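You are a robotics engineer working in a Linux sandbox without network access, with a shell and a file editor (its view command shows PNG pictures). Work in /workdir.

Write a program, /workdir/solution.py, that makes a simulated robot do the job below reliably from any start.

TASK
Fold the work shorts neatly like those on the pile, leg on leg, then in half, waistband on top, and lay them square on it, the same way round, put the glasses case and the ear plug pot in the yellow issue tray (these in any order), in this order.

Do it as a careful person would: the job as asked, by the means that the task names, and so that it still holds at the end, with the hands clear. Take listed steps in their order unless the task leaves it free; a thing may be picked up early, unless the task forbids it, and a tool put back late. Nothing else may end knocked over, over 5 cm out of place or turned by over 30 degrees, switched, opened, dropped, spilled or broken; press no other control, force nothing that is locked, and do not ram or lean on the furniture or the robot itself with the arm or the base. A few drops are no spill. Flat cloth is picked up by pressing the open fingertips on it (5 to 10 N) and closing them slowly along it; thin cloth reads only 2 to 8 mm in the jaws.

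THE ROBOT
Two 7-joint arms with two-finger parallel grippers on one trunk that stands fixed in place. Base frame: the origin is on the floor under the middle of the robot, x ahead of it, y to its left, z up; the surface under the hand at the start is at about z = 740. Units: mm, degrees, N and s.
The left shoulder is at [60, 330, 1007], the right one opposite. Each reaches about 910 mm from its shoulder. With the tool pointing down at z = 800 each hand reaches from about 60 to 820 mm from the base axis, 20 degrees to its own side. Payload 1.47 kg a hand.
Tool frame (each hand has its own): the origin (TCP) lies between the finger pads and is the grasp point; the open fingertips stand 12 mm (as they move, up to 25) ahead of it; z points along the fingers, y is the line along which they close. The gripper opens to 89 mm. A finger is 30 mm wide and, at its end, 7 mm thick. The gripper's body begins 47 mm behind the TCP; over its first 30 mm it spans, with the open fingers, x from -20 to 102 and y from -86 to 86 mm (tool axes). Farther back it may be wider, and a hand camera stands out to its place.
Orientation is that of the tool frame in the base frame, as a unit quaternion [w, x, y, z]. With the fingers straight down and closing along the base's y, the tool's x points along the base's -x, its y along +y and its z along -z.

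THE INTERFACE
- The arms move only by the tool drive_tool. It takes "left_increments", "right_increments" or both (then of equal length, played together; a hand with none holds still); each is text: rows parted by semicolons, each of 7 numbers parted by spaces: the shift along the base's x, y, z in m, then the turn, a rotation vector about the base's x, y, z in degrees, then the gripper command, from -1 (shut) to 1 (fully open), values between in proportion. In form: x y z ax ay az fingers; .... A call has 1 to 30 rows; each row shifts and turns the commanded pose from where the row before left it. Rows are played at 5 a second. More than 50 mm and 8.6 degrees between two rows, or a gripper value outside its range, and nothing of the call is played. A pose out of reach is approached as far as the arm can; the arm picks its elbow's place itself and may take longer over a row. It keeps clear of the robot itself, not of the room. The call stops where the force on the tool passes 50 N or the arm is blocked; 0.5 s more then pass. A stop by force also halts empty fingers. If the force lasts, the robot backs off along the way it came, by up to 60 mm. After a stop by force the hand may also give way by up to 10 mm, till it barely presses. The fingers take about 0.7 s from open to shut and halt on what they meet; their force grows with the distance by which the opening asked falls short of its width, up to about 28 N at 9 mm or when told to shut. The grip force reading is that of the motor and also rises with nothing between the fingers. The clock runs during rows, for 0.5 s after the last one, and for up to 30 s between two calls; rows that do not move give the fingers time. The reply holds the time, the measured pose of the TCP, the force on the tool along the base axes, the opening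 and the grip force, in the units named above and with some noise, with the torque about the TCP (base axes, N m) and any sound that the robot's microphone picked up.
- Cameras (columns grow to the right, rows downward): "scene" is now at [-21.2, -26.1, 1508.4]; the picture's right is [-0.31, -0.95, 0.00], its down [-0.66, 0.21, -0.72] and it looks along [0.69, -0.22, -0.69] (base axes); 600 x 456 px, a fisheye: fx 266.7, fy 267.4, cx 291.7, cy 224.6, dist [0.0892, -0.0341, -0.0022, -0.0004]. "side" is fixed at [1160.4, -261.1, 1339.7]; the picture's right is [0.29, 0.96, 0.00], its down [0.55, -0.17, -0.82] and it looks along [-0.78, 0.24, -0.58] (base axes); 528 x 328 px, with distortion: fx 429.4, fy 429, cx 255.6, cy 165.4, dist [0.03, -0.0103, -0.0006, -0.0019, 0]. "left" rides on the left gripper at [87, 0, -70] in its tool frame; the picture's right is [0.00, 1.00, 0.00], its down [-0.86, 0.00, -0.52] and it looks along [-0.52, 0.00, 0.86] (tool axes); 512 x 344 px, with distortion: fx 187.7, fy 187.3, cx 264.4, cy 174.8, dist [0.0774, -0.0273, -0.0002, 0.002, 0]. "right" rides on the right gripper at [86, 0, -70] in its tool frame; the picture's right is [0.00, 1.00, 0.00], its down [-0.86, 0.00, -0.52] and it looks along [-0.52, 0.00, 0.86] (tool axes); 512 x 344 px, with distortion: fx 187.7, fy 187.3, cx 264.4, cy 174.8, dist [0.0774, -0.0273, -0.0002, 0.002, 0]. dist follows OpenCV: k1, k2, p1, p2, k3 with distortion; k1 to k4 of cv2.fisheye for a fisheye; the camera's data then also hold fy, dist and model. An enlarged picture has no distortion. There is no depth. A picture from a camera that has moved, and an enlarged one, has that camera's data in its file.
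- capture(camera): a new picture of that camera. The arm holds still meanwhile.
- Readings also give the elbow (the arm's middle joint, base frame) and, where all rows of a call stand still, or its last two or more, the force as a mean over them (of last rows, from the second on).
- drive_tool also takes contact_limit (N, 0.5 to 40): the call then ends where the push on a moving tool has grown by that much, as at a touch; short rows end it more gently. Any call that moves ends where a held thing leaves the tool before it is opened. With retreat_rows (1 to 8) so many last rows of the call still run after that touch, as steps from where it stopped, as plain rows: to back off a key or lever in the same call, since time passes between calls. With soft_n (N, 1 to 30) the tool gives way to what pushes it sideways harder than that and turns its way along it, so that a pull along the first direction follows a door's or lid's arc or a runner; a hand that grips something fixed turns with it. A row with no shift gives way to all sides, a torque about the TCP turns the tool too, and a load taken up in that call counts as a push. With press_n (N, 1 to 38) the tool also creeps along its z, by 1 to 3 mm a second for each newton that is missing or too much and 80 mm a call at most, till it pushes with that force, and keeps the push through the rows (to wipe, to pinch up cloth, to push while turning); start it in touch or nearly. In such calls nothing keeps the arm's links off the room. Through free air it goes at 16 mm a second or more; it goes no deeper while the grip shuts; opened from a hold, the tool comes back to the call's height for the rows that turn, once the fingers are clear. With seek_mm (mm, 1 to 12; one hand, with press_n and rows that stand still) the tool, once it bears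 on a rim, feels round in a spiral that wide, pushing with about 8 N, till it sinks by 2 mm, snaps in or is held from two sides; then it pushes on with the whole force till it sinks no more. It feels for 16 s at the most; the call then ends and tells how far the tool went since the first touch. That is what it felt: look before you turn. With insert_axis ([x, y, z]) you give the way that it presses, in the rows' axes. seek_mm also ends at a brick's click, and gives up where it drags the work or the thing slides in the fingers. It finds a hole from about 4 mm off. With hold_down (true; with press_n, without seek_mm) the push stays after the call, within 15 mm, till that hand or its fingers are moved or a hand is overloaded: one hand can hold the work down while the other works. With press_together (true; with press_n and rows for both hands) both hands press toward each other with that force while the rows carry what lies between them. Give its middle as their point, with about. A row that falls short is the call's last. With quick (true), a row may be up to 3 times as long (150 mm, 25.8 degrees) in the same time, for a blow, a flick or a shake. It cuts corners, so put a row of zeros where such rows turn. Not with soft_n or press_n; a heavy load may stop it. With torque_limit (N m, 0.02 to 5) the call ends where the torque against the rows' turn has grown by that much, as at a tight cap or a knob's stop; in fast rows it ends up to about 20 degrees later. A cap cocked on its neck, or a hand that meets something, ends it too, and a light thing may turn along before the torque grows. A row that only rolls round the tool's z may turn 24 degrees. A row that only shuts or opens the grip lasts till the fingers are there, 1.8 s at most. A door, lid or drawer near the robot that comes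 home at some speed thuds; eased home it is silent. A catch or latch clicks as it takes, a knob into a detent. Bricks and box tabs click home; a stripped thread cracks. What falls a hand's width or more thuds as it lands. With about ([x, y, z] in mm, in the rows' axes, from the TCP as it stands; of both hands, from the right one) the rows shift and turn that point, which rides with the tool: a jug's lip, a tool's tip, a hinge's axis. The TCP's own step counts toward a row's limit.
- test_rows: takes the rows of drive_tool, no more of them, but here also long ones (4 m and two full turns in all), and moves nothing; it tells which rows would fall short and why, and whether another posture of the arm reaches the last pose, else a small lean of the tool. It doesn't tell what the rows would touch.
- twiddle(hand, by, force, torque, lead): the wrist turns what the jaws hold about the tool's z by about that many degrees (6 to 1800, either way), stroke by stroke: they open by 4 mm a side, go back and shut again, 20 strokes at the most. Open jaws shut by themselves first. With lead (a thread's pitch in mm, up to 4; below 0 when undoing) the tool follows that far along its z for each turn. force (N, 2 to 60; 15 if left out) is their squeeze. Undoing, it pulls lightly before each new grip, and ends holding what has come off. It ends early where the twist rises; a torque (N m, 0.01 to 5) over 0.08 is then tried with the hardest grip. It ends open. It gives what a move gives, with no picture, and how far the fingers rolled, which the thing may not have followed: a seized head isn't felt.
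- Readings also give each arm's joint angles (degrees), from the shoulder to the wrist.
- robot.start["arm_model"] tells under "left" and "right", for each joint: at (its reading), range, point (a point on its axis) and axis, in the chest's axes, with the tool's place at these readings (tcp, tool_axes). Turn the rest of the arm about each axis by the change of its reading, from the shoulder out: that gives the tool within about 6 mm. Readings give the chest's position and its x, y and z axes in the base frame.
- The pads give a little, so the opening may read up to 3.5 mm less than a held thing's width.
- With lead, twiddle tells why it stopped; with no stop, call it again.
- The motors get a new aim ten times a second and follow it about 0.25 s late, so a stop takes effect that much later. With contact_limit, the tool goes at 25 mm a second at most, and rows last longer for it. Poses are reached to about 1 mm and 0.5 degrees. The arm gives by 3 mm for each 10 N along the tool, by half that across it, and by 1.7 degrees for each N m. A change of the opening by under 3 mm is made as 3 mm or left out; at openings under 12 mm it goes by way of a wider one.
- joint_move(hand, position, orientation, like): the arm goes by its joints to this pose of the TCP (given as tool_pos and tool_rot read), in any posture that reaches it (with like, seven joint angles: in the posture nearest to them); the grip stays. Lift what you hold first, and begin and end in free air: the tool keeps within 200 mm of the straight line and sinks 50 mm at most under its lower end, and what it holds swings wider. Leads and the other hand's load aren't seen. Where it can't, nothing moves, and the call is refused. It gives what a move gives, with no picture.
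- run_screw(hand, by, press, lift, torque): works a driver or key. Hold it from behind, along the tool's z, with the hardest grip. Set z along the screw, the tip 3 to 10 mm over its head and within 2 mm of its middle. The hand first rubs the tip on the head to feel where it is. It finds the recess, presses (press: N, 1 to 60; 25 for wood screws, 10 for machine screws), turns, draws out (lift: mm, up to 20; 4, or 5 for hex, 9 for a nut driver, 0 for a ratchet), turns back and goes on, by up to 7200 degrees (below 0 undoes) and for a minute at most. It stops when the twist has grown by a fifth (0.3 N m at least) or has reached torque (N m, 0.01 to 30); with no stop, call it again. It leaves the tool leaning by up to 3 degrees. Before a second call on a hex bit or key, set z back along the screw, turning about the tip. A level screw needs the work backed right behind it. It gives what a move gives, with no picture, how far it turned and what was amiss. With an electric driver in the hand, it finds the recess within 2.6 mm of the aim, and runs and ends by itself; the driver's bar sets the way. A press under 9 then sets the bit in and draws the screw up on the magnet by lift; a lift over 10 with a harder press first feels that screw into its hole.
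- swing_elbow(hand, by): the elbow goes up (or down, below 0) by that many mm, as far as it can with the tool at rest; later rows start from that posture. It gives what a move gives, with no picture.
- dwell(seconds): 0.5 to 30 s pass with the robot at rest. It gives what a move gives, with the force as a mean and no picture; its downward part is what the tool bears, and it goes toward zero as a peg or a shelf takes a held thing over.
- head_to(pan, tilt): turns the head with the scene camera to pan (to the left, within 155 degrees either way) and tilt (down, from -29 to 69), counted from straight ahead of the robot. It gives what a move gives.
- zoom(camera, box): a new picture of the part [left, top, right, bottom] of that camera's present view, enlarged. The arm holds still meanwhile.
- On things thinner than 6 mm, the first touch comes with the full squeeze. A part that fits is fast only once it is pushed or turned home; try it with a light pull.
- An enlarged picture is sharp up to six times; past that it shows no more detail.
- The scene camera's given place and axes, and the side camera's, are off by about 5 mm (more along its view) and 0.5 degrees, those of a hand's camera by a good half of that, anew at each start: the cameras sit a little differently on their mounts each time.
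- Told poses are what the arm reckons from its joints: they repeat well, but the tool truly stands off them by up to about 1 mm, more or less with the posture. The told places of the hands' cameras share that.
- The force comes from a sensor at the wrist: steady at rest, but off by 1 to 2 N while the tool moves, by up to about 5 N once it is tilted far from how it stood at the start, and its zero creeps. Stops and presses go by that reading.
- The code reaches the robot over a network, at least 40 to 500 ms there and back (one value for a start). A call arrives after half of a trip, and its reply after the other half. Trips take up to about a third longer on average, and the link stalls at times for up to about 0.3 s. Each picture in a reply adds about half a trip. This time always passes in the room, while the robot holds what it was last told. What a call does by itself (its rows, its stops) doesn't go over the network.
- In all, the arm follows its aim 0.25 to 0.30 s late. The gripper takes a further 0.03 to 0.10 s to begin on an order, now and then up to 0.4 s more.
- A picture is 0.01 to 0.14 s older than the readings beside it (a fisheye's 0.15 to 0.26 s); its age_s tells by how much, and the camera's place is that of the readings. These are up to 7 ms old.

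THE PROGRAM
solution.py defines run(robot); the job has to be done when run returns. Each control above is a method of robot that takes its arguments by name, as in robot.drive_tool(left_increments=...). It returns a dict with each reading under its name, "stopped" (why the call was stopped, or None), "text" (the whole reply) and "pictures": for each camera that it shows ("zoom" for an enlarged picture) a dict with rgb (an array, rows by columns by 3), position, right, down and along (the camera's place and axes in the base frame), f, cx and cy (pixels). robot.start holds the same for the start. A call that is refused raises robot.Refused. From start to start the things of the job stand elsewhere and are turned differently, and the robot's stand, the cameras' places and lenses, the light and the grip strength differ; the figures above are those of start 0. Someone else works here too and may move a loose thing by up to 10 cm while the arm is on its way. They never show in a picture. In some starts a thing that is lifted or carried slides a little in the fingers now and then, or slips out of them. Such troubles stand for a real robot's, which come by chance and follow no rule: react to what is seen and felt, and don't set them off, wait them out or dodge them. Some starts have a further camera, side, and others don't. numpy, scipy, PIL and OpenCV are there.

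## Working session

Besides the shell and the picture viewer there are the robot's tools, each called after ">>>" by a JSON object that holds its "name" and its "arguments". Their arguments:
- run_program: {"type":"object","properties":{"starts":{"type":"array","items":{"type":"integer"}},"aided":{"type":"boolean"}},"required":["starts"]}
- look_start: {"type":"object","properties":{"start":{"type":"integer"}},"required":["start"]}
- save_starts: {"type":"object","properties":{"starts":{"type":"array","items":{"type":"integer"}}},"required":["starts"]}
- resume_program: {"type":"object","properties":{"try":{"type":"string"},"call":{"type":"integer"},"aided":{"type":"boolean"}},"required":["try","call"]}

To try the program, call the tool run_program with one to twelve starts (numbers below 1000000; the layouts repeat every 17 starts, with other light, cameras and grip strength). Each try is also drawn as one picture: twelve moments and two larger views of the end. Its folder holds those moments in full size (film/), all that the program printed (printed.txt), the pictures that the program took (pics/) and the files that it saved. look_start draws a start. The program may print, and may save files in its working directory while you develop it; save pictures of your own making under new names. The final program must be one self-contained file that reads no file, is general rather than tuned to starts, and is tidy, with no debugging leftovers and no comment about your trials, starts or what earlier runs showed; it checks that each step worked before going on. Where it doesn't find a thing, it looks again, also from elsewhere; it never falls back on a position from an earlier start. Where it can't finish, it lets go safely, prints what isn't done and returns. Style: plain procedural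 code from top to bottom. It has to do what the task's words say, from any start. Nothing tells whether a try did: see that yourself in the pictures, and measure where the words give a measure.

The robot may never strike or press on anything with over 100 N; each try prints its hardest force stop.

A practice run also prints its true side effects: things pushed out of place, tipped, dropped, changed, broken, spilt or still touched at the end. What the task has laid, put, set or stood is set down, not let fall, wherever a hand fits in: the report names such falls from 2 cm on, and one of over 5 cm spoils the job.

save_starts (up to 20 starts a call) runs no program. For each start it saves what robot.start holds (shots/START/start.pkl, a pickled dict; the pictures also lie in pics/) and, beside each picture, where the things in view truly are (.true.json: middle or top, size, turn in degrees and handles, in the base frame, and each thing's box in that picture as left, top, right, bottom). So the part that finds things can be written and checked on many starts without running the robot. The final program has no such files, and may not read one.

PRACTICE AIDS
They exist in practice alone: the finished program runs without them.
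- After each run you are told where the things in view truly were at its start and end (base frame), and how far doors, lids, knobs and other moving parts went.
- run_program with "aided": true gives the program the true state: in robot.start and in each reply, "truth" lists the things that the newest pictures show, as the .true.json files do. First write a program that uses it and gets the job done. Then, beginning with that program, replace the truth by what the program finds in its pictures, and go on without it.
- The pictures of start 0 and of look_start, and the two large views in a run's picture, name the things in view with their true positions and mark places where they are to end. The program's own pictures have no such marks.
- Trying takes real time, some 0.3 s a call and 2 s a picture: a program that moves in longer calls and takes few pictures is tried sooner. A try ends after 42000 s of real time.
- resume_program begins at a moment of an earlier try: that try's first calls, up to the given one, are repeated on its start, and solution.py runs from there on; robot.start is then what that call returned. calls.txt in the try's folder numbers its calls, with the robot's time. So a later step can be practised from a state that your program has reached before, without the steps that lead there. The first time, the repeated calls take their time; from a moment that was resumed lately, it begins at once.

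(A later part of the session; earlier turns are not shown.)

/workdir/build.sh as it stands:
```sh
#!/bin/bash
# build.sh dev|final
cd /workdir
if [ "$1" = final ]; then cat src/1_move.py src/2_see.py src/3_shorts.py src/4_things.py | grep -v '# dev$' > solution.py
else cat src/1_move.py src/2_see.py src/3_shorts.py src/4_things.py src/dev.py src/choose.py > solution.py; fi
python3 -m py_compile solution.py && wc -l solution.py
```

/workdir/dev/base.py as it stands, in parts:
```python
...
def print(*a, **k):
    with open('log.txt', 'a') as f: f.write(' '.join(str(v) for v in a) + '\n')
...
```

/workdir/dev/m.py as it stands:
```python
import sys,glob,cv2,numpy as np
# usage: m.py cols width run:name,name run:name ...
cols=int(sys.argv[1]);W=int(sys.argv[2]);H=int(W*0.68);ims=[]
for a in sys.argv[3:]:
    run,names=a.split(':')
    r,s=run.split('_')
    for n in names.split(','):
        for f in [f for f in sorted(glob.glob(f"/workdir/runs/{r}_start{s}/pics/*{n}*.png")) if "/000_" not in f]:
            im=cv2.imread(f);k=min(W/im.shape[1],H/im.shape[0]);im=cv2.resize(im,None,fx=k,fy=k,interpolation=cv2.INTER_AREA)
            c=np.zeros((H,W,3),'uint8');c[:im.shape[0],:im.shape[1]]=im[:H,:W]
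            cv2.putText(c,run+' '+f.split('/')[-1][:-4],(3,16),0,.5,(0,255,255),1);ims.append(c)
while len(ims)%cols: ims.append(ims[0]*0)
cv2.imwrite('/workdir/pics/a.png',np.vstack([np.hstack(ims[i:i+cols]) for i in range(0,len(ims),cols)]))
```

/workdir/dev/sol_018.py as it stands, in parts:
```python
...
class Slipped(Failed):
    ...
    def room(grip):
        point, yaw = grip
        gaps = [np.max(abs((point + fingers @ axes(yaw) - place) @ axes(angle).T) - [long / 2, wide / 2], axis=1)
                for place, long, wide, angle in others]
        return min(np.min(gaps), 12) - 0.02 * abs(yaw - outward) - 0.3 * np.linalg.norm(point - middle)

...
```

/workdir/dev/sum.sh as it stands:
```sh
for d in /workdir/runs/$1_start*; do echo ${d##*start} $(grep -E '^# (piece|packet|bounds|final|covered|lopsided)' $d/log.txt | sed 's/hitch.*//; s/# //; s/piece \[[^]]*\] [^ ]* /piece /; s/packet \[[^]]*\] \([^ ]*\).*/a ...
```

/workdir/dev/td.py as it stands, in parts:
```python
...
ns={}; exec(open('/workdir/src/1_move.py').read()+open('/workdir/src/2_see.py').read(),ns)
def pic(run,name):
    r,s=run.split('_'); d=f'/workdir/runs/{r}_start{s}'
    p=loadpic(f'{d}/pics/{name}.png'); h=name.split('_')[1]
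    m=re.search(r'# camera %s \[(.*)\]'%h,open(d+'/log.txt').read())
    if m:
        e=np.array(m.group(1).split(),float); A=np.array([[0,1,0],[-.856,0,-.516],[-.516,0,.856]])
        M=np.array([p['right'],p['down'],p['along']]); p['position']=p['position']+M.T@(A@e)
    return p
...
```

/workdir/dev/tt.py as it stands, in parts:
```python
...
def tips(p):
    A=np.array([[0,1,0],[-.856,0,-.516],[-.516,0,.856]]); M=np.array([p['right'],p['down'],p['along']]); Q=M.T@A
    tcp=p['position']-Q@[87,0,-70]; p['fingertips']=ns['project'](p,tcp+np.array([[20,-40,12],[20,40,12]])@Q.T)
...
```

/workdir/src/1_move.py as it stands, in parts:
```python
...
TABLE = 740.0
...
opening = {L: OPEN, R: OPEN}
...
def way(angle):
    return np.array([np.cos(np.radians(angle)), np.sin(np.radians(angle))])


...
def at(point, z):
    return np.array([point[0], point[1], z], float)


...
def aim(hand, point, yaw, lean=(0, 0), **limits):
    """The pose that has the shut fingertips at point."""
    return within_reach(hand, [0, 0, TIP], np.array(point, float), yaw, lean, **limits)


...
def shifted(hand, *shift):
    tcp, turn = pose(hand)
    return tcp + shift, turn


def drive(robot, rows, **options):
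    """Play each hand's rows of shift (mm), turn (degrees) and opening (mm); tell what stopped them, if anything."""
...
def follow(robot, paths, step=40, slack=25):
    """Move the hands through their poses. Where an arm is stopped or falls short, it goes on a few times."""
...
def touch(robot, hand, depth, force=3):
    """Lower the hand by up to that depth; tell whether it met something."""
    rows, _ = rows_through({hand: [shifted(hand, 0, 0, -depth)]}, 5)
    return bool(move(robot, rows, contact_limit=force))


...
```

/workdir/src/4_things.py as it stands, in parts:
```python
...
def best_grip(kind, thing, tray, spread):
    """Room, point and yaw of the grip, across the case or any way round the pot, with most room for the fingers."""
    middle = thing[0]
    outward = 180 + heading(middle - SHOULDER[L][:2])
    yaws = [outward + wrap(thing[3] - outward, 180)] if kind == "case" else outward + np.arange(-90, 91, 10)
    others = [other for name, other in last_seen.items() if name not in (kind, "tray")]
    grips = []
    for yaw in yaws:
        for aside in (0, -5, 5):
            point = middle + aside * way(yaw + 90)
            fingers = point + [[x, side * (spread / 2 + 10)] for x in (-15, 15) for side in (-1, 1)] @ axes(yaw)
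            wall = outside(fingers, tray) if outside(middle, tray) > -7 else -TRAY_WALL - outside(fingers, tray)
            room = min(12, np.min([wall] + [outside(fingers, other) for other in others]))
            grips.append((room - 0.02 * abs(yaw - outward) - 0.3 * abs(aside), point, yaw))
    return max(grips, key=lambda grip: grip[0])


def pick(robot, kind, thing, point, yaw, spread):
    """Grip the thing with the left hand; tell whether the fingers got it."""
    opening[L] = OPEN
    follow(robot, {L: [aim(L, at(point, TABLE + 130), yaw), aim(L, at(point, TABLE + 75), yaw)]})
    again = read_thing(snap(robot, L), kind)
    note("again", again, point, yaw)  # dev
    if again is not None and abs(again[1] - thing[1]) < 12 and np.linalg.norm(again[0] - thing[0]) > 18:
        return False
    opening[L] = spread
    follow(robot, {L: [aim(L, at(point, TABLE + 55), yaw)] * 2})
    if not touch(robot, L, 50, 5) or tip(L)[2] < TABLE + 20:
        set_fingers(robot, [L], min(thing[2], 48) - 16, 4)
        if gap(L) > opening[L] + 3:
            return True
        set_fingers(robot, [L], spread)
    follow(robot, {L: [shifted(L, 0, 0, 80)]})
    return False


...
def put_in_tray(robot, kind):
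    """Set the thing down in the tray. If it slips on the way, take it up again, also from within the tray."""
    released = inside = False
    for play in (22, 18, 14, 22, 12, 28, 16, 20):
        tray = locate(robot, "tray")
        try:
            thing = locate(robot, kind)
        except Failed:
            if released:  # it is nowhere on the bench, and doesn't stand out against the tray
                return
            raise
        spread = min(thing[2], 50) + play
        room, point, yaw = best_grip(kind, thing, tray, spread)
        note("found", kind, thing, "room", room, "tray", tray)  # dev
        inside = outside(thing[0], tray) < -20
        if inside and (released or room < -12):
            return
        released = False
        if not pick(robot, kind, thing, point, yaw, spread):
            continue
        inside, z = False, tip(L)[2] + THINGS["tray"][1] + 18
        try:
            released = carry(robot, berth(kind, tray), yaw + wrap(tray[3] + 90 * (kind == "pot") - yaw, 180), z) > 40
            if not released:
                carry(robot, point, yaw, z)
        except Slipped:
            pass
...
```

```bash
cd /workdir && python3 dev/m.py 3 560 020_67:029_left,032_left,034_left,037_left 020_59:0[34][0-9]_left | head; python3 -c "
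import cv2;im=cv2.imread('pics/a.png');print(im.shape);cv2.imwrite('pics/a.png',im[:1140])"
```

```text
(1140, 1680, 3)
```

View /workdir/pics/a.png

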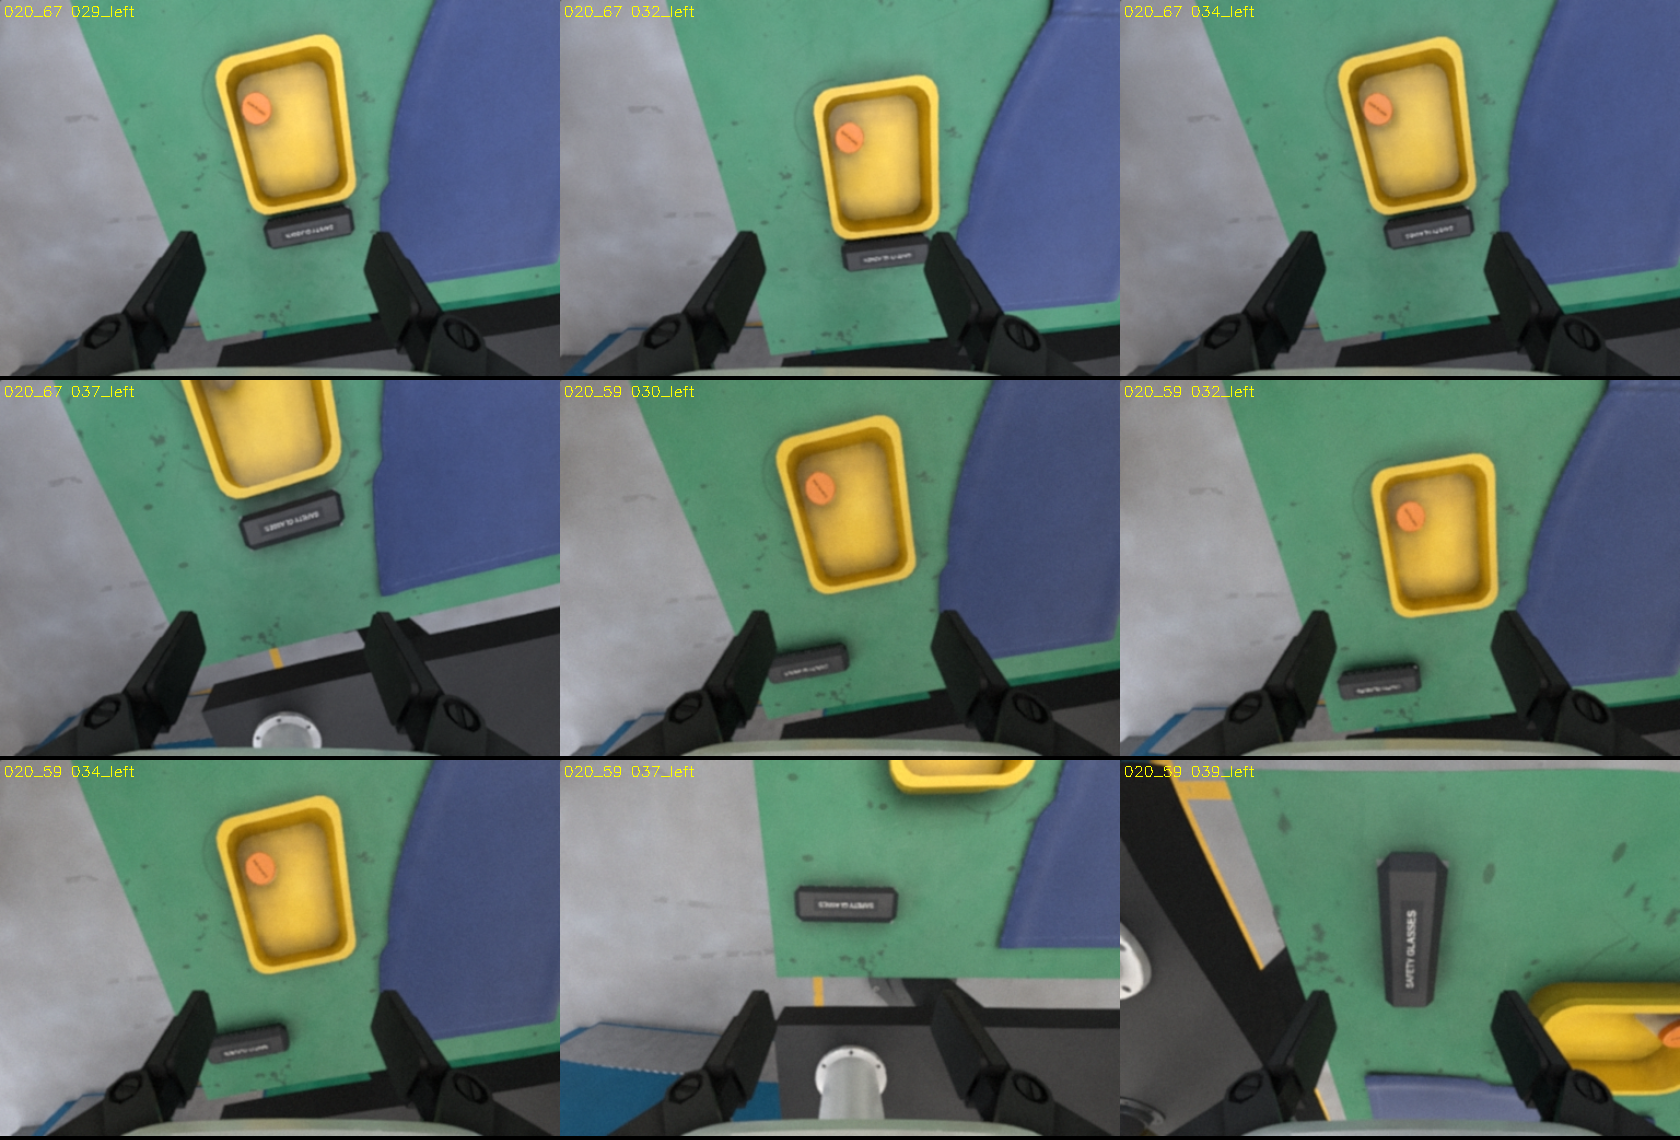

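```bash
cd /workdir && python3 - <<'E'
import re
p='src/4_things.py'; s=open(p).read()
s=s.replace('''        for aside in (0, -5, 5):
''','''        for aside in np.array([0, -1, 1]) * max(5, thing[2] / 2 - 20):
''')
s=s.replace('''def pick(robot, kind,''','''def draw_clear(robot, kind, thing, tray, spread, yaw):
    """Press the shut fingertips on a thing that is hemmed in, and draw it to where the fingers have more room."""
    step = max((25 * way(a) for a in range(0, 360, 15)),
               key=lambda s: best_grip(kind, (thing[0] + s, *thing[1:]), tray, spread + 40)[0])
    opening[L] = 0
    follow(robot, {L: [aim(L, at(thing[0], TABLE + 130), yaw), aim(L, at(thing[0], TABLE + 80), yaw)]})
    if touch(robot, L, 58):
        drive(robot, {L: [[0] * 7] * 2 + [[*step / 8, 0, 0, 0, 0, 0]] * 8}, press_n=4)
    follow(robot, {L: [shifted(L, 0, 0, 80)]})


def pick(robot, kind,''')
s=s.replace('''    released = inside = False
''','''    released = inside = False
    draws = 0
''')
s=s.replace('''        if inside and (released or room < -12):
            return
        released = False
''','''        if inside and (released or (room < -12 and draws == 2)):
            return
        released = False
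        if room < -6 and draws < 2:
            draw_clear(robot, kind, thing, tray, spread, yaw)
            draws += 1
            continue
''')
open(p,'w').write(s)
E
./build.sh dev && python3 dev/mock.py; tail -5 /tmp/mock/log.txt | cut -c1-200
```

```text
937 solution.py
Done: the shorts lie folded on the pile, and the pot and the case are in the tray.
 82   60.0 follow/move  | L [633,87,945] ln16 F[0,0,0] g88.8 j[40,-8,-12,123,-2,64,-151]
 83    0.0 look/snap left
 84   61.0 follow/move  | L [639,69,935] ln15 F[0,0,0] g88.8 j[40,-8,-12,123,-2,64,-151]
 85    0.0 look/snap left
# found case ([690.  45.] 130.0 44.0 0.0) room -5.0 tray ([690.  65.] 174.0 128.0 0.0)
```

```bash
cd /workdir && sed -i 's/tray, spread + 40)\[0\])/tray, spread)[0])/' src/4_things.py && ./build.sh dev && python3 dev/mock.py
```

```text
937 solution.py
Done: the shorts lie folded on the pile, and the pot and the case are in the tray.
```

>>> {"name": "run_program", "arguments": {"starts": [51,55,59,67,50,54,63], "aided": true}}

```text
start 51: the program ran to its end; ended at 138 s after 87 calls; force stops 0; side effects: none; picture: runs/021_start51/film.png
truly, at the start (base frame, mm): blue work shorts middle [638.0, -305.0, 743.0], its own corners (two of the hem, then the upper outer ends) [[400.0, 12.0, 747.0], [400.0, -622.0, 746.0], [879.0, -503.0, 747.0], [879.0, -111.0, 751.0]], the middle of its top edge [880.0, -305.0, 742.0], 100% lying open; glasses case middle [502.0, 221.0, 756.0], turned -55.0 degrees; yellow issue tray top [690.0, 115.0, 744.0], turned 0.0 degrees; ear plug pot middle [519.0, 112.0, 756.0], turned -174.0 degrees; issue tray middle [690.0, 115.0, 760.0], turned 0.0 degrees
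truly, at the end (base frame, mm): blue work shorts middle [638.0, -305.0, 743.0], its own corners (two of the hem, then the upper outer ends) [[400.0, 12.0, 747.0], [400.0, -622.0, 746.0], [879.0, -503.0, 747.0], [879.0, -111.0, 751.0]], the middle of its top edge [880.0, -305.0, 742.0], 100% lying open; glasses case middle [688.0, 96.0, 760.0], turned -90.0 degrees; yellow issue tray top [690.0, 115.0, 744.0], turned 0.0 degrees; ear plug pot middle [736.0, 147.0, 763.0], turned -3.0 degrees; issue tray middle [690.0, 115.0, 760.0], turned 0.0 degrees; folded work shorts middle [580.0, -823.0, 764.0], turned -90.0 degrees; folded work shorts middle [561.0, -837.0, 748.0], turned -92.0 degrees
Done: the shorts lie folded on the pile, and the pot and the case are in the tray.

start 55: the program ran to its end; ended at 145 s after 71 calls; force stops 0; side effects: issue glasses was dropped, not set down; glasses case was let fall 5 cm into its place; picture: runs/021_start55/film.png
truly, at the start (base frame, mm): blue work shorts middle [638.0, -255.0, 743.0], its own corners (two of the hem, then the upper outer ends) [[400.0, 62.0, 747.0], [400.0, -572.0, 746.0], [879.0, -453.0, 747.0], [879.0, -61.0, 751.0]], the middle of its top edge [880.0, -255.0, 742.0], 100% lying open; glasses case middle [528.0, 270.0, 756.0], turned 175.0 degrees; yellow issue tray top [690.0, 165.0, 744.0], turned 0.0 degrees; ear plug pot middle [526.0, 147.0, 756.0], turned -111.0 degrees; issue tray middle [690.0, 165.0, 760.0], turned 0.0 degrees
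truly, at the end (base frame, mm): blue work shorts middle [638.0, -255.0, 743.0], its own corners (two of the hem, then the upper outer ends) [[400.0, 62.0, 747.0], [400.0, -572.0, 746.0], [879.0, -453.0, 747.0], [879.0, -61.0, 751.0]], the middle of its top edge [880.0, -255.0, 742.0], 100% lying open; glasses case middle [690.0, 145.0, 760.0], turned 90.0 degrees; yellow issue tray top [690.0, 165.0, 744.0], turned 0.0 degrees; ear plug pot middle [731.0, 194.0, 760.0], turned 146.0 degrees; issue tray middle [690.0, 165.0, 760.0], turned 0.0 degrees
Done: the shorts lie folded on the pile, and the pot and the case are in the tray.

start 59: the program ran to its end; ended at 172 s after 104 calls; force stops 0; side effects: none; picture: runs/021_start59/film.png
truly, at the start (base frame, mm): blue work shorts middle [538.0, -205.0, 743.0], its own corners (two of the hem, then the upper outer ends) [[300.0, 112.0, 747.0], [300.0, -522.0, 746.0], [779.0, -403.0, 747.0], [779.0, -11.0, 751.0]], the middle of its top edge [780.0, -205.0, 742.0], 100% lying open; glasses case middle [366.0, 337.0, 756.0], turned -1.0 degrees; yellow issue tray top [590.0, 215.0, 744.0], turned 0.0 degrees; ear plug pot middle [409.0, 211.0, 756.0], turned 97.0 degrees; issue tray middle [590.0, 215.0, 760.0], turned 0.0 degrees
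truly, at the end (base frame, mm): blue work shorts middle [538.0, -205.0, 743.0], its own corners (two of the hem, then the upper outer ends) [[300.0, 112.0, 747.0], [300.0, -522.0, 746.0], [779.0, -403.0, 747.0], [779.0, -11.0, 751.0]], the middle of its top edge [780.0, -205.0, 742.0], 100% lying open; glasses case middle [462.0, 261.0, 783.0], turned -58.0 degrees; yellow issue tray top [590.0, 215.0, 744.0], turned 0.0 degrees; ear plug pot middle [632.0, 246.0, 760.0], turned 27.0 degrees; issue tray middle [590.0, 215.0, 760.0], turned 0.0 degrees; folded work shorts middle [511.0, -714.0, 764.0], turned -82.0 degrees; folded work shorts middle [496.0, -725.0, 748.0], turned -85.0 degrees
Stopped: can't get the glasses case into the tray. Not done: the glasses case in the tray.

start 67: the program ran to its end; ended at 187 s after 104 calls; force stops 0; side effects: issue glasses was dropped, not set down; glasses case was let fall 6 cm into its place; picture: runs/021_start67/film.png
truly, at the start (base frame, mm): blue work shorts middle [538.0, -205.0, 743.0], its own corners (two of the hem, then the upper outer ends) [[300.0, 112.0, 747.0], [300.0, -522.0, 746.0], [780.0, -403.0, 747.0], [779.0, -10.0, 751.0]], the middle of its top edge [780.0, -205.0, 742.0], 100% lying open; glasses case middle [448.0, 216.0, 756.0], turned 0.0 degrees; yellow issue tray top [590.0, 215.0, 744.0], turned 0.0 degrees; ear plug pot middle [351.0, 221.0, 756.0], turned -66.0 degrees; issue tray middle [590.0, 215.0, 760.0], turned 0.0 degrees
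truly, at the end (base frame, mm): blue work shorts middle [538.0, -205.0, 743.0], its own corners (two of the hem, then the upper outer ends) [[300.0, 112.0, 747.0], [300.0, -522.0, 746.0], [780.0, -403.0, 747.0], [779.0, -10.0, 751.0]], the middle of its top edge [780.0, -205.0, 742.0], 100% lying open; glasses case middle [461.0, 237.0, 756.0], turned -2.0 degrees; yellow issue tray top [590.0, 215.0, 744.0], turned 0.0 degrees; ear plug pot middle [632.0, 250.0, 760.0], turned -136.0 degrees; issue tray middle [590.0, 215.0, 760.0], turned 0.0 degrees; folded work shorts middle [469.0, -742.0, 764.0], turned -90.0 degrees; folded work shorts middle [450.0, -755.0, 748.0], turned -93.0 degrees
Stopped: can't get the glasses case into the tray. Not done: the glasses case in the tray.

start 50: the program ran to its end; ended at 171 s after 103 calls; force stops 0; side effects: none; picture: runs/021_start50/film.png
truly, at the start (base frame, mm): blue work shorts middle [538.0, -205.0, 743.0], its own corners (two of the hem, then the upper outer ends) [[300.0, 112.0, 747.0], [300.0, -522.0, 746.0], [780.0, -403.0, 747.0], [779.0, -10.0, 751.0]], the middle of its top edge [780.0, -205.0, 742.0], 100% lying open; glasses case middle [448.0, 216.0, 756.0], turned 0.0 degrees; yellow issue tray top [590.0, 215.0, 744.0], turned 0.0 degrees; ear plug pot middle [351.0, 221.0, 756.0], turned -66.0 degrees; issue tray middle [590.0, 215.0, 760.0], turned 0.0 degrees
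truly, at the end (base frame, mm): blue work shorts middle [538.0, -205.0, 743.0], its own corners (two of the hem, then the upper outer ends) [[300.0, 112.0, 747.0], [300.0, -522.0, 746.0], [780.0, -403.0, 747.0], [779.0, -10.0, 751.0]], the middle of its top edge [780.0, -205.0, 742.0], 100% lying open; glasses case middle [459.0, 300.0, 756.0], turned -3.0 degrees; yellow issue tray top [590.0, 215.0, 744.0], turned 0.0 degrees; ear plug pot middle [628.0, 243.0, 760.0], turned -135.0 degrees; issue tray middle [590.0, 215.0, 760.0], turned 0.0 degrees; folded work shorts middle [469.0, -742.0, 764.0], turned -90.0 degrees; folded work shorts middle [450.0, -755.0, 748.0], turned -93.0 degrees
Stopped: can't get the glasses case into the tray. Not done: the glasses case in the tray.

start 54: the program ran to its end; ended at 132 s after 76 calls; force stops 0; side effects: none; picture: runs/021_start54/film.png
truly, at the start (base frame, mm): blue work shorts middle [538.0, -305.0, 743.0], its own corners (two of the hem, then the upper outer ends) [[300.0, 12.0, 747.0], [300.0, -622.0, 746.0], [779.0, -503.0, 747.0], [779.0, -111.0, 751.0]], the middle of its top edge [780.0, -305.0, 742.0], 100% lying open; glasses case middle [352.0, 166.0, 756.0], turned -5.0 degrees; yellow issue tray top [590.0, 115.0, 744.0], turned 0.0 degrees; ear plug pot middle [426.0, 120.0, 756.0], turned -66.0 degrees; issue tray middle [590.0, 115.0, 760.0], turned 0.0 degrees
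truly, at the end (base frame, mm): blue work shorts middle [538.0, -305.0, 743.0], its own corners (two of the hem, then the upper outer ends) [[300.0, 12.0, 747.0], [300.0, -622.0, 746.0], [779.0, -503.0, 747.0], [779.0, -111.0, 751.0]], the middle of its top edge [780.0, -305.0, 742.0], 100% lying open; glasses case middle [593.0, 94.0, 760.0], turned -90.0 degrees; yellow issue tray top [590.0, 114.0, 744.0], turned 0.0 degrees; ear plug pot middle [634.0, 143.0, 760.0], turned -142.0 degrees; issue tray middle [590.0, 114.0, 760.0], turned 0.0 degrees; folded work shorts middle [554.0, -798.0, 764.0], turned -88.0 degrees; folded work shorts middle [535.0, -813.0, 748.0], turned -91.0 degrees
Done: the shorts lie folded on the pile, and the pot and the case are in the tray.

start 63: the program ran to its end; ended at 137 s after 93 calls; force stops 0; side effects: none; picture: runs/021_start63/film.png
truly, at the start (base frame, mm): blue work shorts middle [638.0, -355.0, 743.0], its own corners (two of the hem, then the upper outer ends) [[400.0, -38.0, 747.0], [400.0, -672.0, 746.0], [879.0, -553.0, 747.0], [879.0, -161.0, 751.0]], the middle of its top edge [880.0, -355.0, 742.0], 100% lying open; glasses case middle [476.0, 131.0, 756.0], turned -34.0 degrees; yellow issue tray top [690.0, 65.0, 744.0], turned 0.0 degrees; ear plug pot middle [389.0, 11.0, 756.0], turned 172.0 degrees; issue tray middle [690.0, 65.0, 760.0], turned 0.0 degrees
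truly, at the end (base frame, mm): blue work shorts middle [638.0, -355.0, 743.0], its own corners (two of the hem, then the upper outer ends) [[400.0, -38.0, 747.0], [400.0, -672.0, 746.0], [879.0, -553.0, 747.0], [879.0, -161.0, 751.0]], the middle of its top edge [880.0, -355.0, 742.0], 100% lying open; glasses case middle [476.0, 131.0, 756.0], turned -34.0 degrees; yellow issue tray top [690.0, 65.0, 744.0], turned 0.0 degrees; ear plug pot middle [732.0, 98.0, 760.0], turned -131.0 degrees; issue tray middle [690.0, 65.0, 760.0], turned 0.0 degrees
Stopped: can't make out the ear plug pot. Not done: the ear plug pot in the tray; the glasses case in the tray.
```

```bash
cd /workdir && for s in 59 67 50; do echo "== $s"; cat runs/021_start$s/log.txt | sed 's/ j\[[^]]*\]//' | grep -v 'snap' | grep -E '#|<|touch|draw' | cut -c1-170 | sed -n 11,42p; done
```

```text
== 59
# found case ([367.3 337. ] 132.6 47.0 88.7) room 10.3 tray ([589. 214.] 204.0 154.0 0.0)
# again ([368. 342.] 134.0 46.0 -90.0) [367.3 337. ] 268.7
 33   58.7 touch/move  | L [368,337,746] ln0 F[0,0,0] g68.7
 34   60.6 pick/set_fingers  | L [367,337,746] ln0 F[0,0,0] g48.0 <case [367,337,756] y-1 t0>
 35   63.2 follow/move  | L [487,261,803] ln0 F[0,0,-1] g48.0 <case [487,261,813] y-49 t0>
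 36   64.5 carry/set_fingers  | L [487,261,804] ln0 F[0,0,0] g58.5 <case [477,257,788] y-60 t28>
# DROPPED case 0
# found case ([482.1 256.9] 144.9 54.7 37.6) room -32.5 tray ([589. 214.] 204.0 154.0 0.0)
 45   79.2 touch/move  | L [483,257,812] ln0 F[-1,0,3] g0.0 <case [469,259,791] y-58 t11>
 46   82.1 put_in_tray/draw_clear  | L [457,257,805] ln0 F[0,0,-1] g0.0 <case [467,259,785] y-61 t25>
# found case ([471.1 258.8] 144.0 54.0 36.9) room -22.2 tray ([588. 214.] 206.0 154.0 0.0)
 53   93.8 touch/move  | L [471,259,810] ln0 F[-1,0,1] g0.0 <case [467,259,784] y-60 t25>
 54   96.7 put_in_tray/draw_clear  | L [448,259,800] ln0 F[0,0,3] g0.0 <case [464,259,784] y-60 t24>
# found case ([468.3 258.6] 144.7 54.8 36.3) room -21.4 tray ([588. 214.] 206.0 154.0 0.0)
# again ([459.4 254.3] 134.9 63.7 32.0) [463.9 264.5] 216.3
 63  110.3 touch/move  | L [464,264,773] ln0 F[0,1,2] g72.0 <case [464,259,783] y-60 t24>
 64  111.8 follow/move  | L [464,265,852] ln0 F[0,0,0] g72.0 <case [464,259,784] y-59 t24>
# found case ([468.2 258.5] 144.4 54.8 36.3) room -18.3 tray ([588. 214.] 206.0 154.0 0.0)
# again ([462.9 250.4] 137.6 63.8 39.0) [463.8 264.4] 216.3
 72  123.8 touch/move  | L [465,265,775] ln0 F[0,1,2] g62.1 <case [463,260,783] y-59 t24>
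# found case ([468.  259.7] 143.2 55.2 36.9) room -21.0 tray ([589. 214.] 204.0 154.0 0.0)
# again ([462.5 251.8] 138.8 62.9 40.0) [463.4 265.8] 216.9
 81  137.7 touch/move  | L [465,265,770] ln0 F[0,1,2] g78.0 <case [463,260,783] y-58 t24>
# found case ([467.6 259.9] 143.6 54.4 36.9) room -17.1 tray ([589. 214.] 204.0 154.0 0.0)
# again ([461.  252.7] 137.2 63.6 36.9) [463.2 265.7] 216.9
 90  151.3 touch/move  | L [463,265,775] ln0 F[-1,1,1] g66.0
# found case ([467.4 260. ] 143.5 55.5 38.2) room -20.5 tray ([588. 214.] 206.0 154.0 0.0)
# again ([461.  252.7] 137.2 63.6 36.9) [462.7 266.1] 218.2
 99  164.8 touch/move  | L [463,266,773] ln0 F[-1,1,1] g69.9 <case [463,261,783] y-58 t24>
100  166.3 follow/move  | L [463,266,853] ln0 F[0,0,0] g69.9 <case [462,261,783] y-58 t24>
== 67
# found case ([454.6 219.6] 134.5 63.2 88.0) room -9.5 tray ([589. 219.] 208.0 156.0 0.0)
 31   57.9 touch/move  | L [456,219,771] ln0 F[0,0,0] g0.0
 32   60.7 put_in_tray/draw_clear  | L [432,220,771] ln0 F[3,1,5] g0.0 <case [447,216,756] y0 t0>
# found case ([455.1 218.8] 132.8 63.6 88.3) room -7.8 tray ([589. 218.] 208.0 154.0 0.0)
 39   74.4 touch/move  | L [455,219,771] ln0 F[0,0,0] g0.0
 40   77.2 put_in_tray/draw_clear  | L [431,220,771] ln0 F[2,2,5] g0.0
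# found case ([454. 220.] 134.0 62.0 -90.0) room -4.8 tray ([589. 218.] 208.0 154.0 0.0)
# again ([452. 212.] 134.0 50.0 -90.0) [443. 220.] 90.0
 49   92.2 touch/move  | L [443,221,745] ln0 F[0,0,0] g64.0
 50   95.0 pick/set_fingers  | L [442,220,746] ln0 F[-2,0,6] g48.0 <case [443,216,756] y0 t0>
 51   97.9 follow/move  | L [490,213,803] ln0 F[0,0,-1] g48.0 <case [488,209,813] y-29 t0>
 52   99.1 carry/set_fingers  | L [490,213,803] ln0 F[0,0,0] g58.0 <case [461,237,756] y-2 t0>
# DROPPED case -5
# found case ([462.9 240. ] 134.7 52.8 87.7) room -21.5 tray ([589. 219.] 208.0 156.0 0.0)
# again ([464.2 232.9] 136.2 47.2 87.2) [456.5 240.3] 87.7
 63  118.1 touch/move  | L [457,240,773] ln0 F[-1,0,2] g72.0
# found case ([462.8 240. ] 134.7 52.9 87.7) room -16.5 tray ([589. 219.] 208.0 156.0 0.0)
# again ([464.5 232.7] 136.1 47.5 86.8) [456.4 240.3] 87.7
 72  132.4 touch/move  | L [456,241,773] ln0 F[-1,-1,0] g62.0
# found case ([463.8 239.8] 135.1 53.2 86.6) room -25.6 tray ([589. 219.] 208.0 156.0 0.0)
# again ([464.3 232.8] 136.0 47.9 86.8) [457.2 240.2] 86.6
 81  148.0 touch/move  | L [458,240,771] ln0 F[0,0,2] g78.0
# found case ([463.  239.9] 134.5 52.7 87.7) room -18.7 tray ([589. 217.] 208.0 156.0 0.0)
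# again ([463.5 232.7] 135.9 48.6 87.2) [456.7 240.2] 87.7
 90  164.6 touch/move  | L [458,239,774] ln0 F[0,-1,0] g66.0
# found case ([463.8 240. ] 134.9 53.1 86.6) room -21.7 tray ([589. 219.] 208.0 156.0 0.0)
# again ([464.6 232.8] 135.9 48.1 86.5) [457.3 240.4] 86.6
 99  180.1 touch/move  | L [457,240,773] ln0 F[0,0,2] g70.0
== 50
# found case ([451. 214.] 134.0 64.0 -90.0) room -5.1 tray ([586. 213.] 202.0 152.0 0.0)
# again ([447. 215.] 132.0 48.0 -90.0) [439. 214.] 90.0
 35   57.1 touch/move  | L [439,214,746] ln0 F[0,0,0] g71.6
 36   59.2 pick/set_fingers  | L [439,214,747] ln0 F[0,0,0] g48.0 <case [439,216,756] y0 t0>
 37   61.3 follow/move  | L [491,207,804] ln0 F[0,0,-1] g48.0 <case [492,208,813] y-31 t0>
 38   62.4 carry/set_fingers  | L [491,207,804] ln0 F[0,0,0] g58.0 <case [455,235,756] y-3 t0>
# DROPPED case -5
# found case ([454. 233.] 136.0 58.0 -90.0) room -8.2 tray ([586. 213.] 202.0 152.0 0.0)
 47   79.4 touch/move  | L [454,232,771] ln0 F[0,0,0] g0.0
 48   82.1 put_in_tray/draw_clear  | L [429,233,771] ln0 F[2,2,5] g0.0 <case [454,236,757] y-3 t3>
 49   83.4 follow/move  | L [428,232,850] ln0 F[0,0,0] g0.0 <case [454,235,756] y-3 t0>
# found case ([455.9 233.1] 135.8 59.8 85.6) room -8.6 tray ([586. 213.] 202.0 152.0 0.0)
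 55   95.1 touch/move  | L [456,234,771] ln0 F[0,0,0] g0.0
 56   97.8 put_in_tray/draw_clear  | L [433,234,772] ln0 F[2,2,5] g0.0 <case [453,236,757] y-3 t2>
 57   99.1 follow/move  | L [432,234,850] ln0 F[0,0,0] g0.0 <case [454,236,756] y-3 t0>
# found case ([453. 233.] 136.0 60.0 -90.0) room -8.5 tray ([586. 213.] 202.0 152.0 0.0)
 62  107.8 follow/move  | L [443,233,815] ln0 F[0,1,0] g88.8 <case [454,239,756] y-3 t0>
# again ([455.6 255.4] 136.5 49.6 86.8) [443. 233.] 90.0
 64  110.7 follow/move  | L [532,224,944] ln15 F[0,0,0] g88.8 <case [459,300,756] y-3 t0>
# found case ([459.9 296.3] 138.1 55.1 86.3) room -12.1 tray ([585. 213.] 204.0 152.0 0.0)
# again ([458.3 297.9] 135.0 47.4 87.0) [459.9 296.3] 86.3
 71  120.9 touch/move  | L [461,296,775] ln0 F[0,1,0] g62.0
# found case ([459.7 296.1] 138.1 55.3 86.2) room -12.9 tray ([585. 213.] 204.0 152.0 0.0)
# again ([458.  297.3] 136.3 48.0 87.0) [459.7 296.1] 86.2
 80  136.2 touch/move  | L [460,296,771] ln0 F[-1,0,2] g78.0
# found case ([459.8 296.1] 137.5 55.7 85.8) room -12.8 tray ([585. 213.] 204.0 152.0 0.0)
# again ([458.  298.1] 134.5 47.6 87.7) [459.8 296.1] 85.8
 89  150.6 touch/move  | L [461,294,774] ln0 F[-1,0,1] g66.0
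# found case ([459.9 296.2] 138.1 55.0 86.8) room -12.1 tray ([585. 213.] 204.0 152.0 0.0)
# again ([458.1 298. ] 135.2 48.2 86.8) [459.9 296.2] 86.8
 98  164.3 touch/move  | L [460,296,773] ln0 F[-1,0,2] g70.0
```

```bash
cd /workdir && for s in 55 63; do echo "== $s"; cat runs/021_start$s/log.txt | sed 's/ j\[[^]]*\]//' | grep -v 'snap' | grep -E '#|<|touch|draw' | cut -c1-170 | sed -n 5,48p; done
```

```text
== 55
 15   30.9 touch/move  | L [525,148,745] ln0 F[0,0,0] g63.9
 16   33.5 pick/set_fingers  | L [525,148,745] ln0 F[0,0,0] g36.9 <pot [526,148,757] y-111 t0>
 17   36.2 follow/move  | L [631,173,803] ln0 F[1,0,0] g36.9 <pot [631,172,814] y-126 t0>
 18   37.6 carry/set_fingers  | L [631,173,803] ln0 F[0,0,0] g46.5 <pot [639,177,760] y-129 t0>
# DROPPED pot -45
# found pot ([636. 178.] 44.4 44.4 45.0) room 10.3 tray ([688. 165.] 206.0 156.0 0.0)
# again None [635.6 173. ] 175.2
 29   57.7 touch/move  | L [635,172,745] ln0 F[0,0,0] g62.4
 30   60.6 pick/set_fingers  | L [635,172,746] ln0 F[0,0,0] g36.3 <pot [638,173,761] y-128 t0>
 31   64.5 follow/move  | L [729,196,803] ln0 F[0,0,0] g36.3 <pot [730,194,818] y146 t0>
 33   69.3 touch/move  | L [731,196,746] ln0 F[0,0,0] g36.3 <pot [731,194,761] y146 t0>
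 34   71.2 put_in_tray/set_fingers  | L [730,196,745] ln0 F[0,0,0] g54.0 <pot [731,194,760] y146 t0>
# found pot ([731. 196.] 46.0 44.0 -90.0) room 8.6 tray ([688. 165.] 206.0 156.0 0.0)
# found case ([527.8 270.9] 136.1 46.6 85.6) room 10.3 tray ([688. 165.] 206.0 156.0 0.0)
# again ([527.5 266.2] 137.8 46.7 84.6) [527.8 270.9] 85.6
 47   95.7 touch/move  | L [527,271,745] ln0 F[0,0,0] g68.7
 48   98.1 pick/set_fingers  | L [527,272,746] ln0 F[-1,1,2] g48.0 <case [527,271,756] y176 t0>
 49  102.0 follow/move  | L [688,144,804] ln0 F[0,0,-1] g48.0 <case [686,145,814] y90 t0>
 50  103.5 carry/set_fingers  | L [688,145,803] ln0 F[0,0,0] g57.9 <case [688,147,760] y86 t0>
# DROPPED case -100
# found case ([687.1 146.4] 132.9 44.2 -2.7) room 3.4 tray ([689. 165.] 204.0 156.0 0.0)
# again ([687.9 145.8] 137.8 44.8 -3.2) [687.1 146.4] 177.3
 61  126.0 touch/move  | L [687,146,745] ln0 F[0,0,0] g62.1
 62  128.5 pick/set_fingers  | L [687,146,746] ln0 F[0,0,0] g48.0 <case [688,147,760] y87 t0>
 63  130.4 follow/move  | L [689,145,804] ln0 F[0,0,-1] g48.0 <case [690,146,819] y90 t0>
 64    0.0 carry/peek left <case [690,146,818] y90 t0>
 65  135.0 touch/move  | L [690,145,745] ln0 F[0,1,1] g48.0 <case [691,146,760] y90 t0>
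 66  136.8 put_in_tray/set_fingers  | L [689,145,745] ln0 F[0,0,0] g58.5 <case [690,145,760] y90 t0>
# found case ([689. 146.] 132.0 42.0 0.0) room 4.7 tray ([688. 165.] 206.0 156.0 0.0)
== 63
 15   25.2 touch/move  | L [389,10,745] ln0 F[0,0,0] g64.0
 16   27.4 pick/set_fingers  | L [389,11,745] ln0 F[0,0,0] g36.4 <pot [389,11,757] y172 t0>
 17   30.2 follow/move  | L [577,57,803] ln0 F[0,0,-1] g36.4 <pot [576,58,814] y148 t0>
 18   31.2 carry/set_fingers  | L [577,57,803] ln0 F[0,0,0] g46.4 <pot [576,58,756] y141 t0>
# DROPPED pot 12
# found pot ([576.  58.] 38.0 34.0 -90.0) room -6.0 tray ([691.  65.] 208.0 156.0 0.0)
# again ([572.  58.] 38.0 30.0 -90.0) [576.  58.] 182.2
 29   45.9 touch/move  | L [576,58,746] ln0 F[0,0,0] g52.0
 30   47.9 pick/set_fingers  | L [576,58,746] ln0 F[0,0,0] g36.8 <pot [576,59,757] y141 t0>
 31   51.3 follow/move  | L [732,97,803] ln1 F[0,0,-1] g36.8 <pot [732,98,814] y-131 t2>
 33   54.6 touch/move  | L [733,97,750] ln1 F[0,0,0] g36.8 <pot [732,98,761] y-131 t2>
 34   55.8 put_in_tray/set_fingers  | L [733,97,750] ln1 F[0,0,0] g46.8 <pot [732,98,760] y-131 t0>
# found pot ([385. 238.] 49.4 25.3 63.4) room 12.0 tray ([692.  65.] 206.0 156.0 0.0)
# again None [385. 238.] 164.2
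 43   71.2 touch/move  | L [385,238,745] ln0 F[0,0,0] g39.2
# found pot ([376. 242.] 50.0 26.0 -90.0) room 12.0 tray ([692.  65.] 206.0 156.0 0.0)
# again None [376. 242.] 164.4
 54   86.5 touch/move  | L [376,241,746] ln0 F[0,0,0] g48.4
# found pot ([383.9 237.7] 45.6 22.2 71.6) room 12.0 tray ([692.  65.] 206.0 156.0 0.0)
# again None [383.9 237.7] 164.1
 65  104.5 touch/move  | L [384,238,746] ln0 F[0,0,0] g34.0
```

```bash
cd /workdir && sed -n 36,50p runs/021_start63/log.txt | sed 's/ j\[[^]]*\]//' | cut -c1-150; ls runs/021_start63/pics | grep png | tr '\n' ' '; python3 dev/m.py 3 560 021_63:03[6-9]_,04[0-9]_ ; python3 -c "
import cv2;im=cv2.imread('pics/a.png');print(im.shape);cv2.imwrite('pics/a.png',im[:760])"
```

```text
 31   51.3 follow/move  | L [732,97,803] ln1 F[0,0,-1] g36.8 <pot [732,98,814] y-131 t2>
 32    0.0 carry/peek left
 33   54.6 touch/move  | L [733,97,750] ln1 F[0,0,0] g36.8 <pot [732,98,761] y-131 t2>
 34   55.8 put_in_tray/set_fingers  | L [733,97,750] ln1 F[0,0,0] g46.8 <pot [732,98,760] y-131 t0>
 35   57.6 follow/move  | L [733,97,839] ln1 F[0,0,-1] g46.8
 36   61.2 follow/move  | L [630,88,946] ln15 F[0,0,0] g88.8
 37    0.0 look/snap left
 38   63.3 follow/move  | L [688,116,938] ln16 F[0,0,0] g88.8
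 39    0.0 look/snap left
# found pot ([385. 238.] 49.4 25.3 63.4) room 12.0 tray ([692.  65.] 206.0 156.0 0.0)
 40   66.5 follow/move  | L [385,238,815] ln0 F[0,0,0] g88.8
 41    0.0 pick/snap left
# again None [385. 238.] 164.2
 42   68.4 follow/move  | L [385,238,795] ln0 F[0,0,0] g39.2
 43   71.2 touch/move  | L [385,238,745] ln0 F[0,0,0] g39.2
000_left.png 000_right.png 000_scene.png 000_side.png 004_scene.png 009_scene.png 011_left.png 014_left.png 016_left.png 029_left.png 031_left.png 033_left.png 040_left.png 046_left.png 049_left.png 051_left.png 060_left.png 063_left.png 065_left.png 074_left.png 076_left.png 079_left.png 087_left.png 090_left.png 092_left.png 094_left.png 098_scene.png 100_scene.png 102_scene.png 104_left.png 106_left.png 109_left.png (380, 1680, 3)
```

View /workdir/pics/a.png

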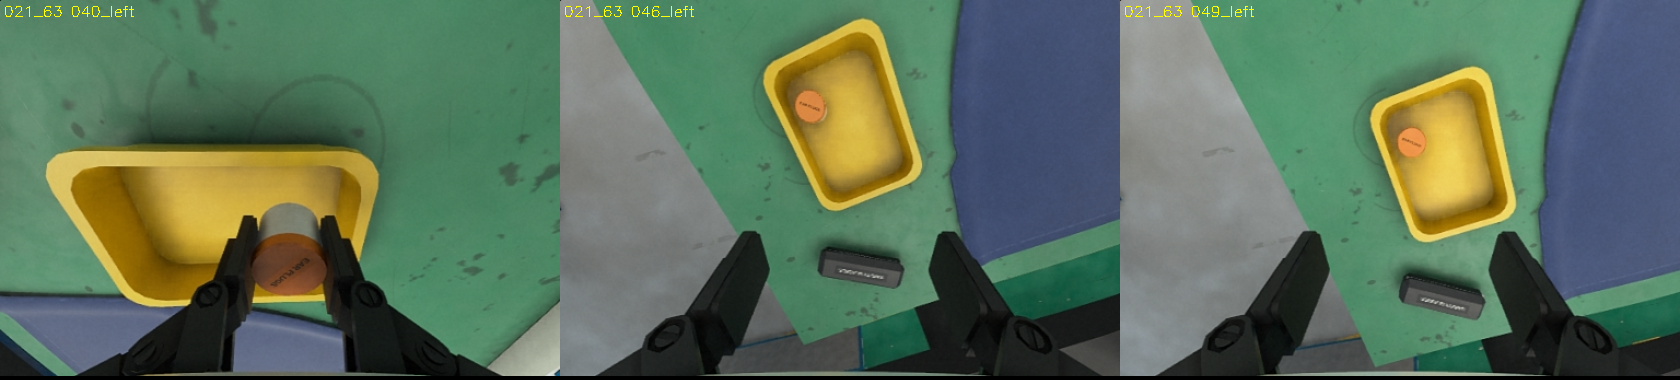

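```bash
cd /workdir && cat dev/lib.py dev/tt.py | head -90; cat runs/021_start63/pics/049_left.json | tr -d ' \n' | cut -c1-600
```

```text
import pickle,json,numpy as np,cv2
def load(i): return pickle.load(open(f'/workdir/shots/{i}/start.pkl','rb'))
def loadpic(path):
    p=json.load(open(path[:-4]+'.json'))
    p={k:(np.array(v) if isinstance(v,list) else v) for k,v in p.items()}
    p['rgb']=cv2.imread(path)[:,:,::-1].copy()
    return p
def project(p,P):
    d=np.asarray(P,float)-p['position']
    x=d@p['right'];y=d@p['down'];z=d@p['along']
    k=p.get('dist');m=p.get('model')
    if m=='fisheye':
        r=np.hypot(x,y)+1e-9;t=np.arctan2(r,z);t2=t*t
        s=t*(1+t2*(k[0]+t2*(k[1]+t2*(k[2]+t2*k[3]))))/r
        u,v=x*s,y*s;ok=t<1.25
    else:
        ok=z>1;z=np.maximum(z,1);u,v=x/z,y/z
        if k is not None:
            r2=u*u+v*v;ok&=r2<3.0;s=1+r2*(k[0]+r2*(k[1]+r2*k[4]))
            u,v=u*s+2*k[2]*u*v+k[3]*(r2+2*u*u),v*s+k[2]*(r2+2*v*v)+2*k[3]*u*v
    return np.where(ok,p['cx']+p['f']*u,-1e4),np.where(ok,p['cy']+p.get('fy',p['f'])*v,-1e4)
def top(p,z,x0,x1,y0,y1,res=1.0,grid=50):
    xs=np.arange(x1,x0,-res);ys=np.arange(y1,y0,-res)
    X,Y=np.meshgrid(xs,ys,indexing='ij')
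    u,v=project(p,np.stack([X,Y,np.full_like(X,z,dtype=float)],-1))
    im=cv2.remap(p['rgb'],u.astype('f'),v.astype('f'),cv2.INTER_CUBIC)[:,:,::-1].copy()
    if grid:
        for x in range(int(np.ceil(x0/grid))*grid,int(x1),grid):
            r=int((x1-x)/res);cv2.putText(im,str(x),(0,r+4),0,.4,(255,255,255),1)
            for y in range(int(np.ceil(y0/grid))*grid,int(y1),grid):
                cv2.circle(im,(int((y1-y)/res),r),1,(255,255,255),-1)
        for y in range(int(np.ceil(y0/grid))*grid,int(y1),grid):
            cv2.putText(im,str(y),(int((y1-y)/res)-15,12),0,.4,(255,255,255),1)
    return im
# robustness of the thing readers under gain / colour cast
import sys,re,glob; sys.path.insert(0,'/workdir/dev')
from td import *
exec(open('/workdir/src/4_things.py').read(),ns)
np.set_printoptions(precision=0,suppress=True,linewidth=200)
def vary(p,gain):
    q=dict(p); lin=(p['rgb']/255.)**2.2*np.array(gain); q['rgb']=(np.clip(lin,0,1)**(1/2.2)*255).astype('uint8'); return q
def tips(p):
    A=np.array([[0,1,0],[-.856,0,-.516],[-.516,0,.856]]); M=np.array([p['right'],p['down'],p['along']]); Q=M.T@A
    tcp=p['position']-Q@[87,0,-70]; p['fingertips']=ns['project'](p,tcp+np.array([[20,-40,12],[20,40,12]])@Q.T)
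GAINS=[(1,1,1),(.4,.4,.4),(2,2,2),(3.2,3.2,3.2),(1.25,1,.8),(.8,1,1.25)]
if __name__=='__main__':
  for run in sys.argv[1:]:
    r,s=run.split('_'); d=f'/workdir/runs/{r}_start{s}'
    names=sorted(x.split('/')[-1][:-4] for x in glob.glob(d+'/pics/*.png'))
    k=max(i for i,n in enumerate(names) if n.endswith('right')); names=names[k+1:]
    sc=[i for i,n in enumerate(names) if n.endswith('scene')]
    out=run
    for kind,i in zip(('tray','case','pot'),sc):
        for n in (names[i],names[i+1]):
            p=pic(run,n)
            if n.endswith('left'): tips(p)
            res=[ns['read_thing'](vary(p,g),kind) for g in GAINS]; ref=next((x for x in res if x),None)
            out+=' | %s %s '%(kind[0],n[4])+','.join('-' if x is None else '%d'%np.linalg.norm(x[0]-ref[0]) for x in res)
    print(out, 'bench',np.median(p['rgb'][40:160,150:360].reshape(-1,3),0))
{"position":[741.3,98.2,1053.3],"right":[-0.3239,-0.946,-0.0014],"down":[-0.9141,0.3127,0.2583],"along":[-0.2439,0.0849,-0.9661],"f":187.7,"cx":264.4,"cy":174.8,"fy":187.3,"dist":[0.0774,-0.0273,-0.0002,0.002,0],"model":"radial","age_s":0.041}
```

```bash
cd /workdir && cat > dev/masks.py <<'E'
import sys; sys.path.insert(0,'/workdir/dev')
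from tt import *
rows=[]
for a in sys.argv[1:]:
    run,n=a.split(':'); p=pic(run,n)
    if n.endswith('left'): tips(p)
    G=ns['GRID']; u,v=ns['project'](p,np.dstack([G,np.full(G.shape[:2],773.)])); rgb=cv2.remap(p['rgb'],u,v,cv2.INTER_LINEAR)
    row=[]
    for c in ("warm","orange","orange and grey","dark grey"):
        m=ns['colour_map'](p,773.,c); im=rgb.copy(); cv2.drawContours(im,cv2.findContours(m,cv2.RETR_LIST,cv2.CHAIN_APPROX_NONE)[0],-1,(255,0,255),1)
        row.append(im[60:400,560:830][::-1,::-1,::-1])
        print(a,c,[tuple(np.round(np.hstack(ns['box'](x)))) for x in ns['patches'](p,773.,c,400)][:5])
    rows.append(np.hstack(row))
cv2.imwrite('/workdir/pics/a.png',cv2.resize(np.vstack(rows),None,fx=1.5,fy=1.5))
E
python3 dev/masks.py 021_63:049_left 021_63:046_left | sed 's/np.float64//g'
```

```text
021_63:049_left warm [((690.0), (65.0), (210.0), (160.0), (0.0))]
021_63:049_left orange [((740.0), (104.0), (59.0), (44.0), (39.0))]
021_63:049_left orange and grey [((486.0), (131.0), (139.0), (55.0), (56.0)), ((740.0), (104.0), (59.0), (44.0), (39.0)), ((385.0), (238.0), (49.0), (25.0), (63.0)), ((538.0), (287.0), (82.0), (12.0), (0.0)), ((716.0), (285.0), (74.0), (8.0), (0.0))]
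021_63:049_left dark grey [((486.0), (131.0), (139.0), (55.0), (56.0)), ((383.0), (235.0), (42.0), (23.0), (63.0))]
021_63:046_left warm [((693.0), (65.0), (212.0), (160.0), (0.0))]
021_63:046_left orange [((740.0), (99.0), (54.0), (44.0), (0.0))]
021_63:046_left orange and grey [((484.0), (128.0), (140.0), (54.0), (56.0)), ((362.0), (212.0), (101.0), (75.0), (37.0)), ((740.0), (99.0), (54.0), (44.0), (0.0)), ((712.0), (285.0), (146.0), (16.0), (0.0)), ((460.0), (287.0), (82.0), (16.0), (0.0))]
021_63:046_left dark grey [((484.0), (128.0), (138.0), (54.0), (56.0)), ((361.0), (212.0), (93.0), (73.0), (36.0)), ((363.0), (63.0), (32.0), (20.0), (0.0))]
```

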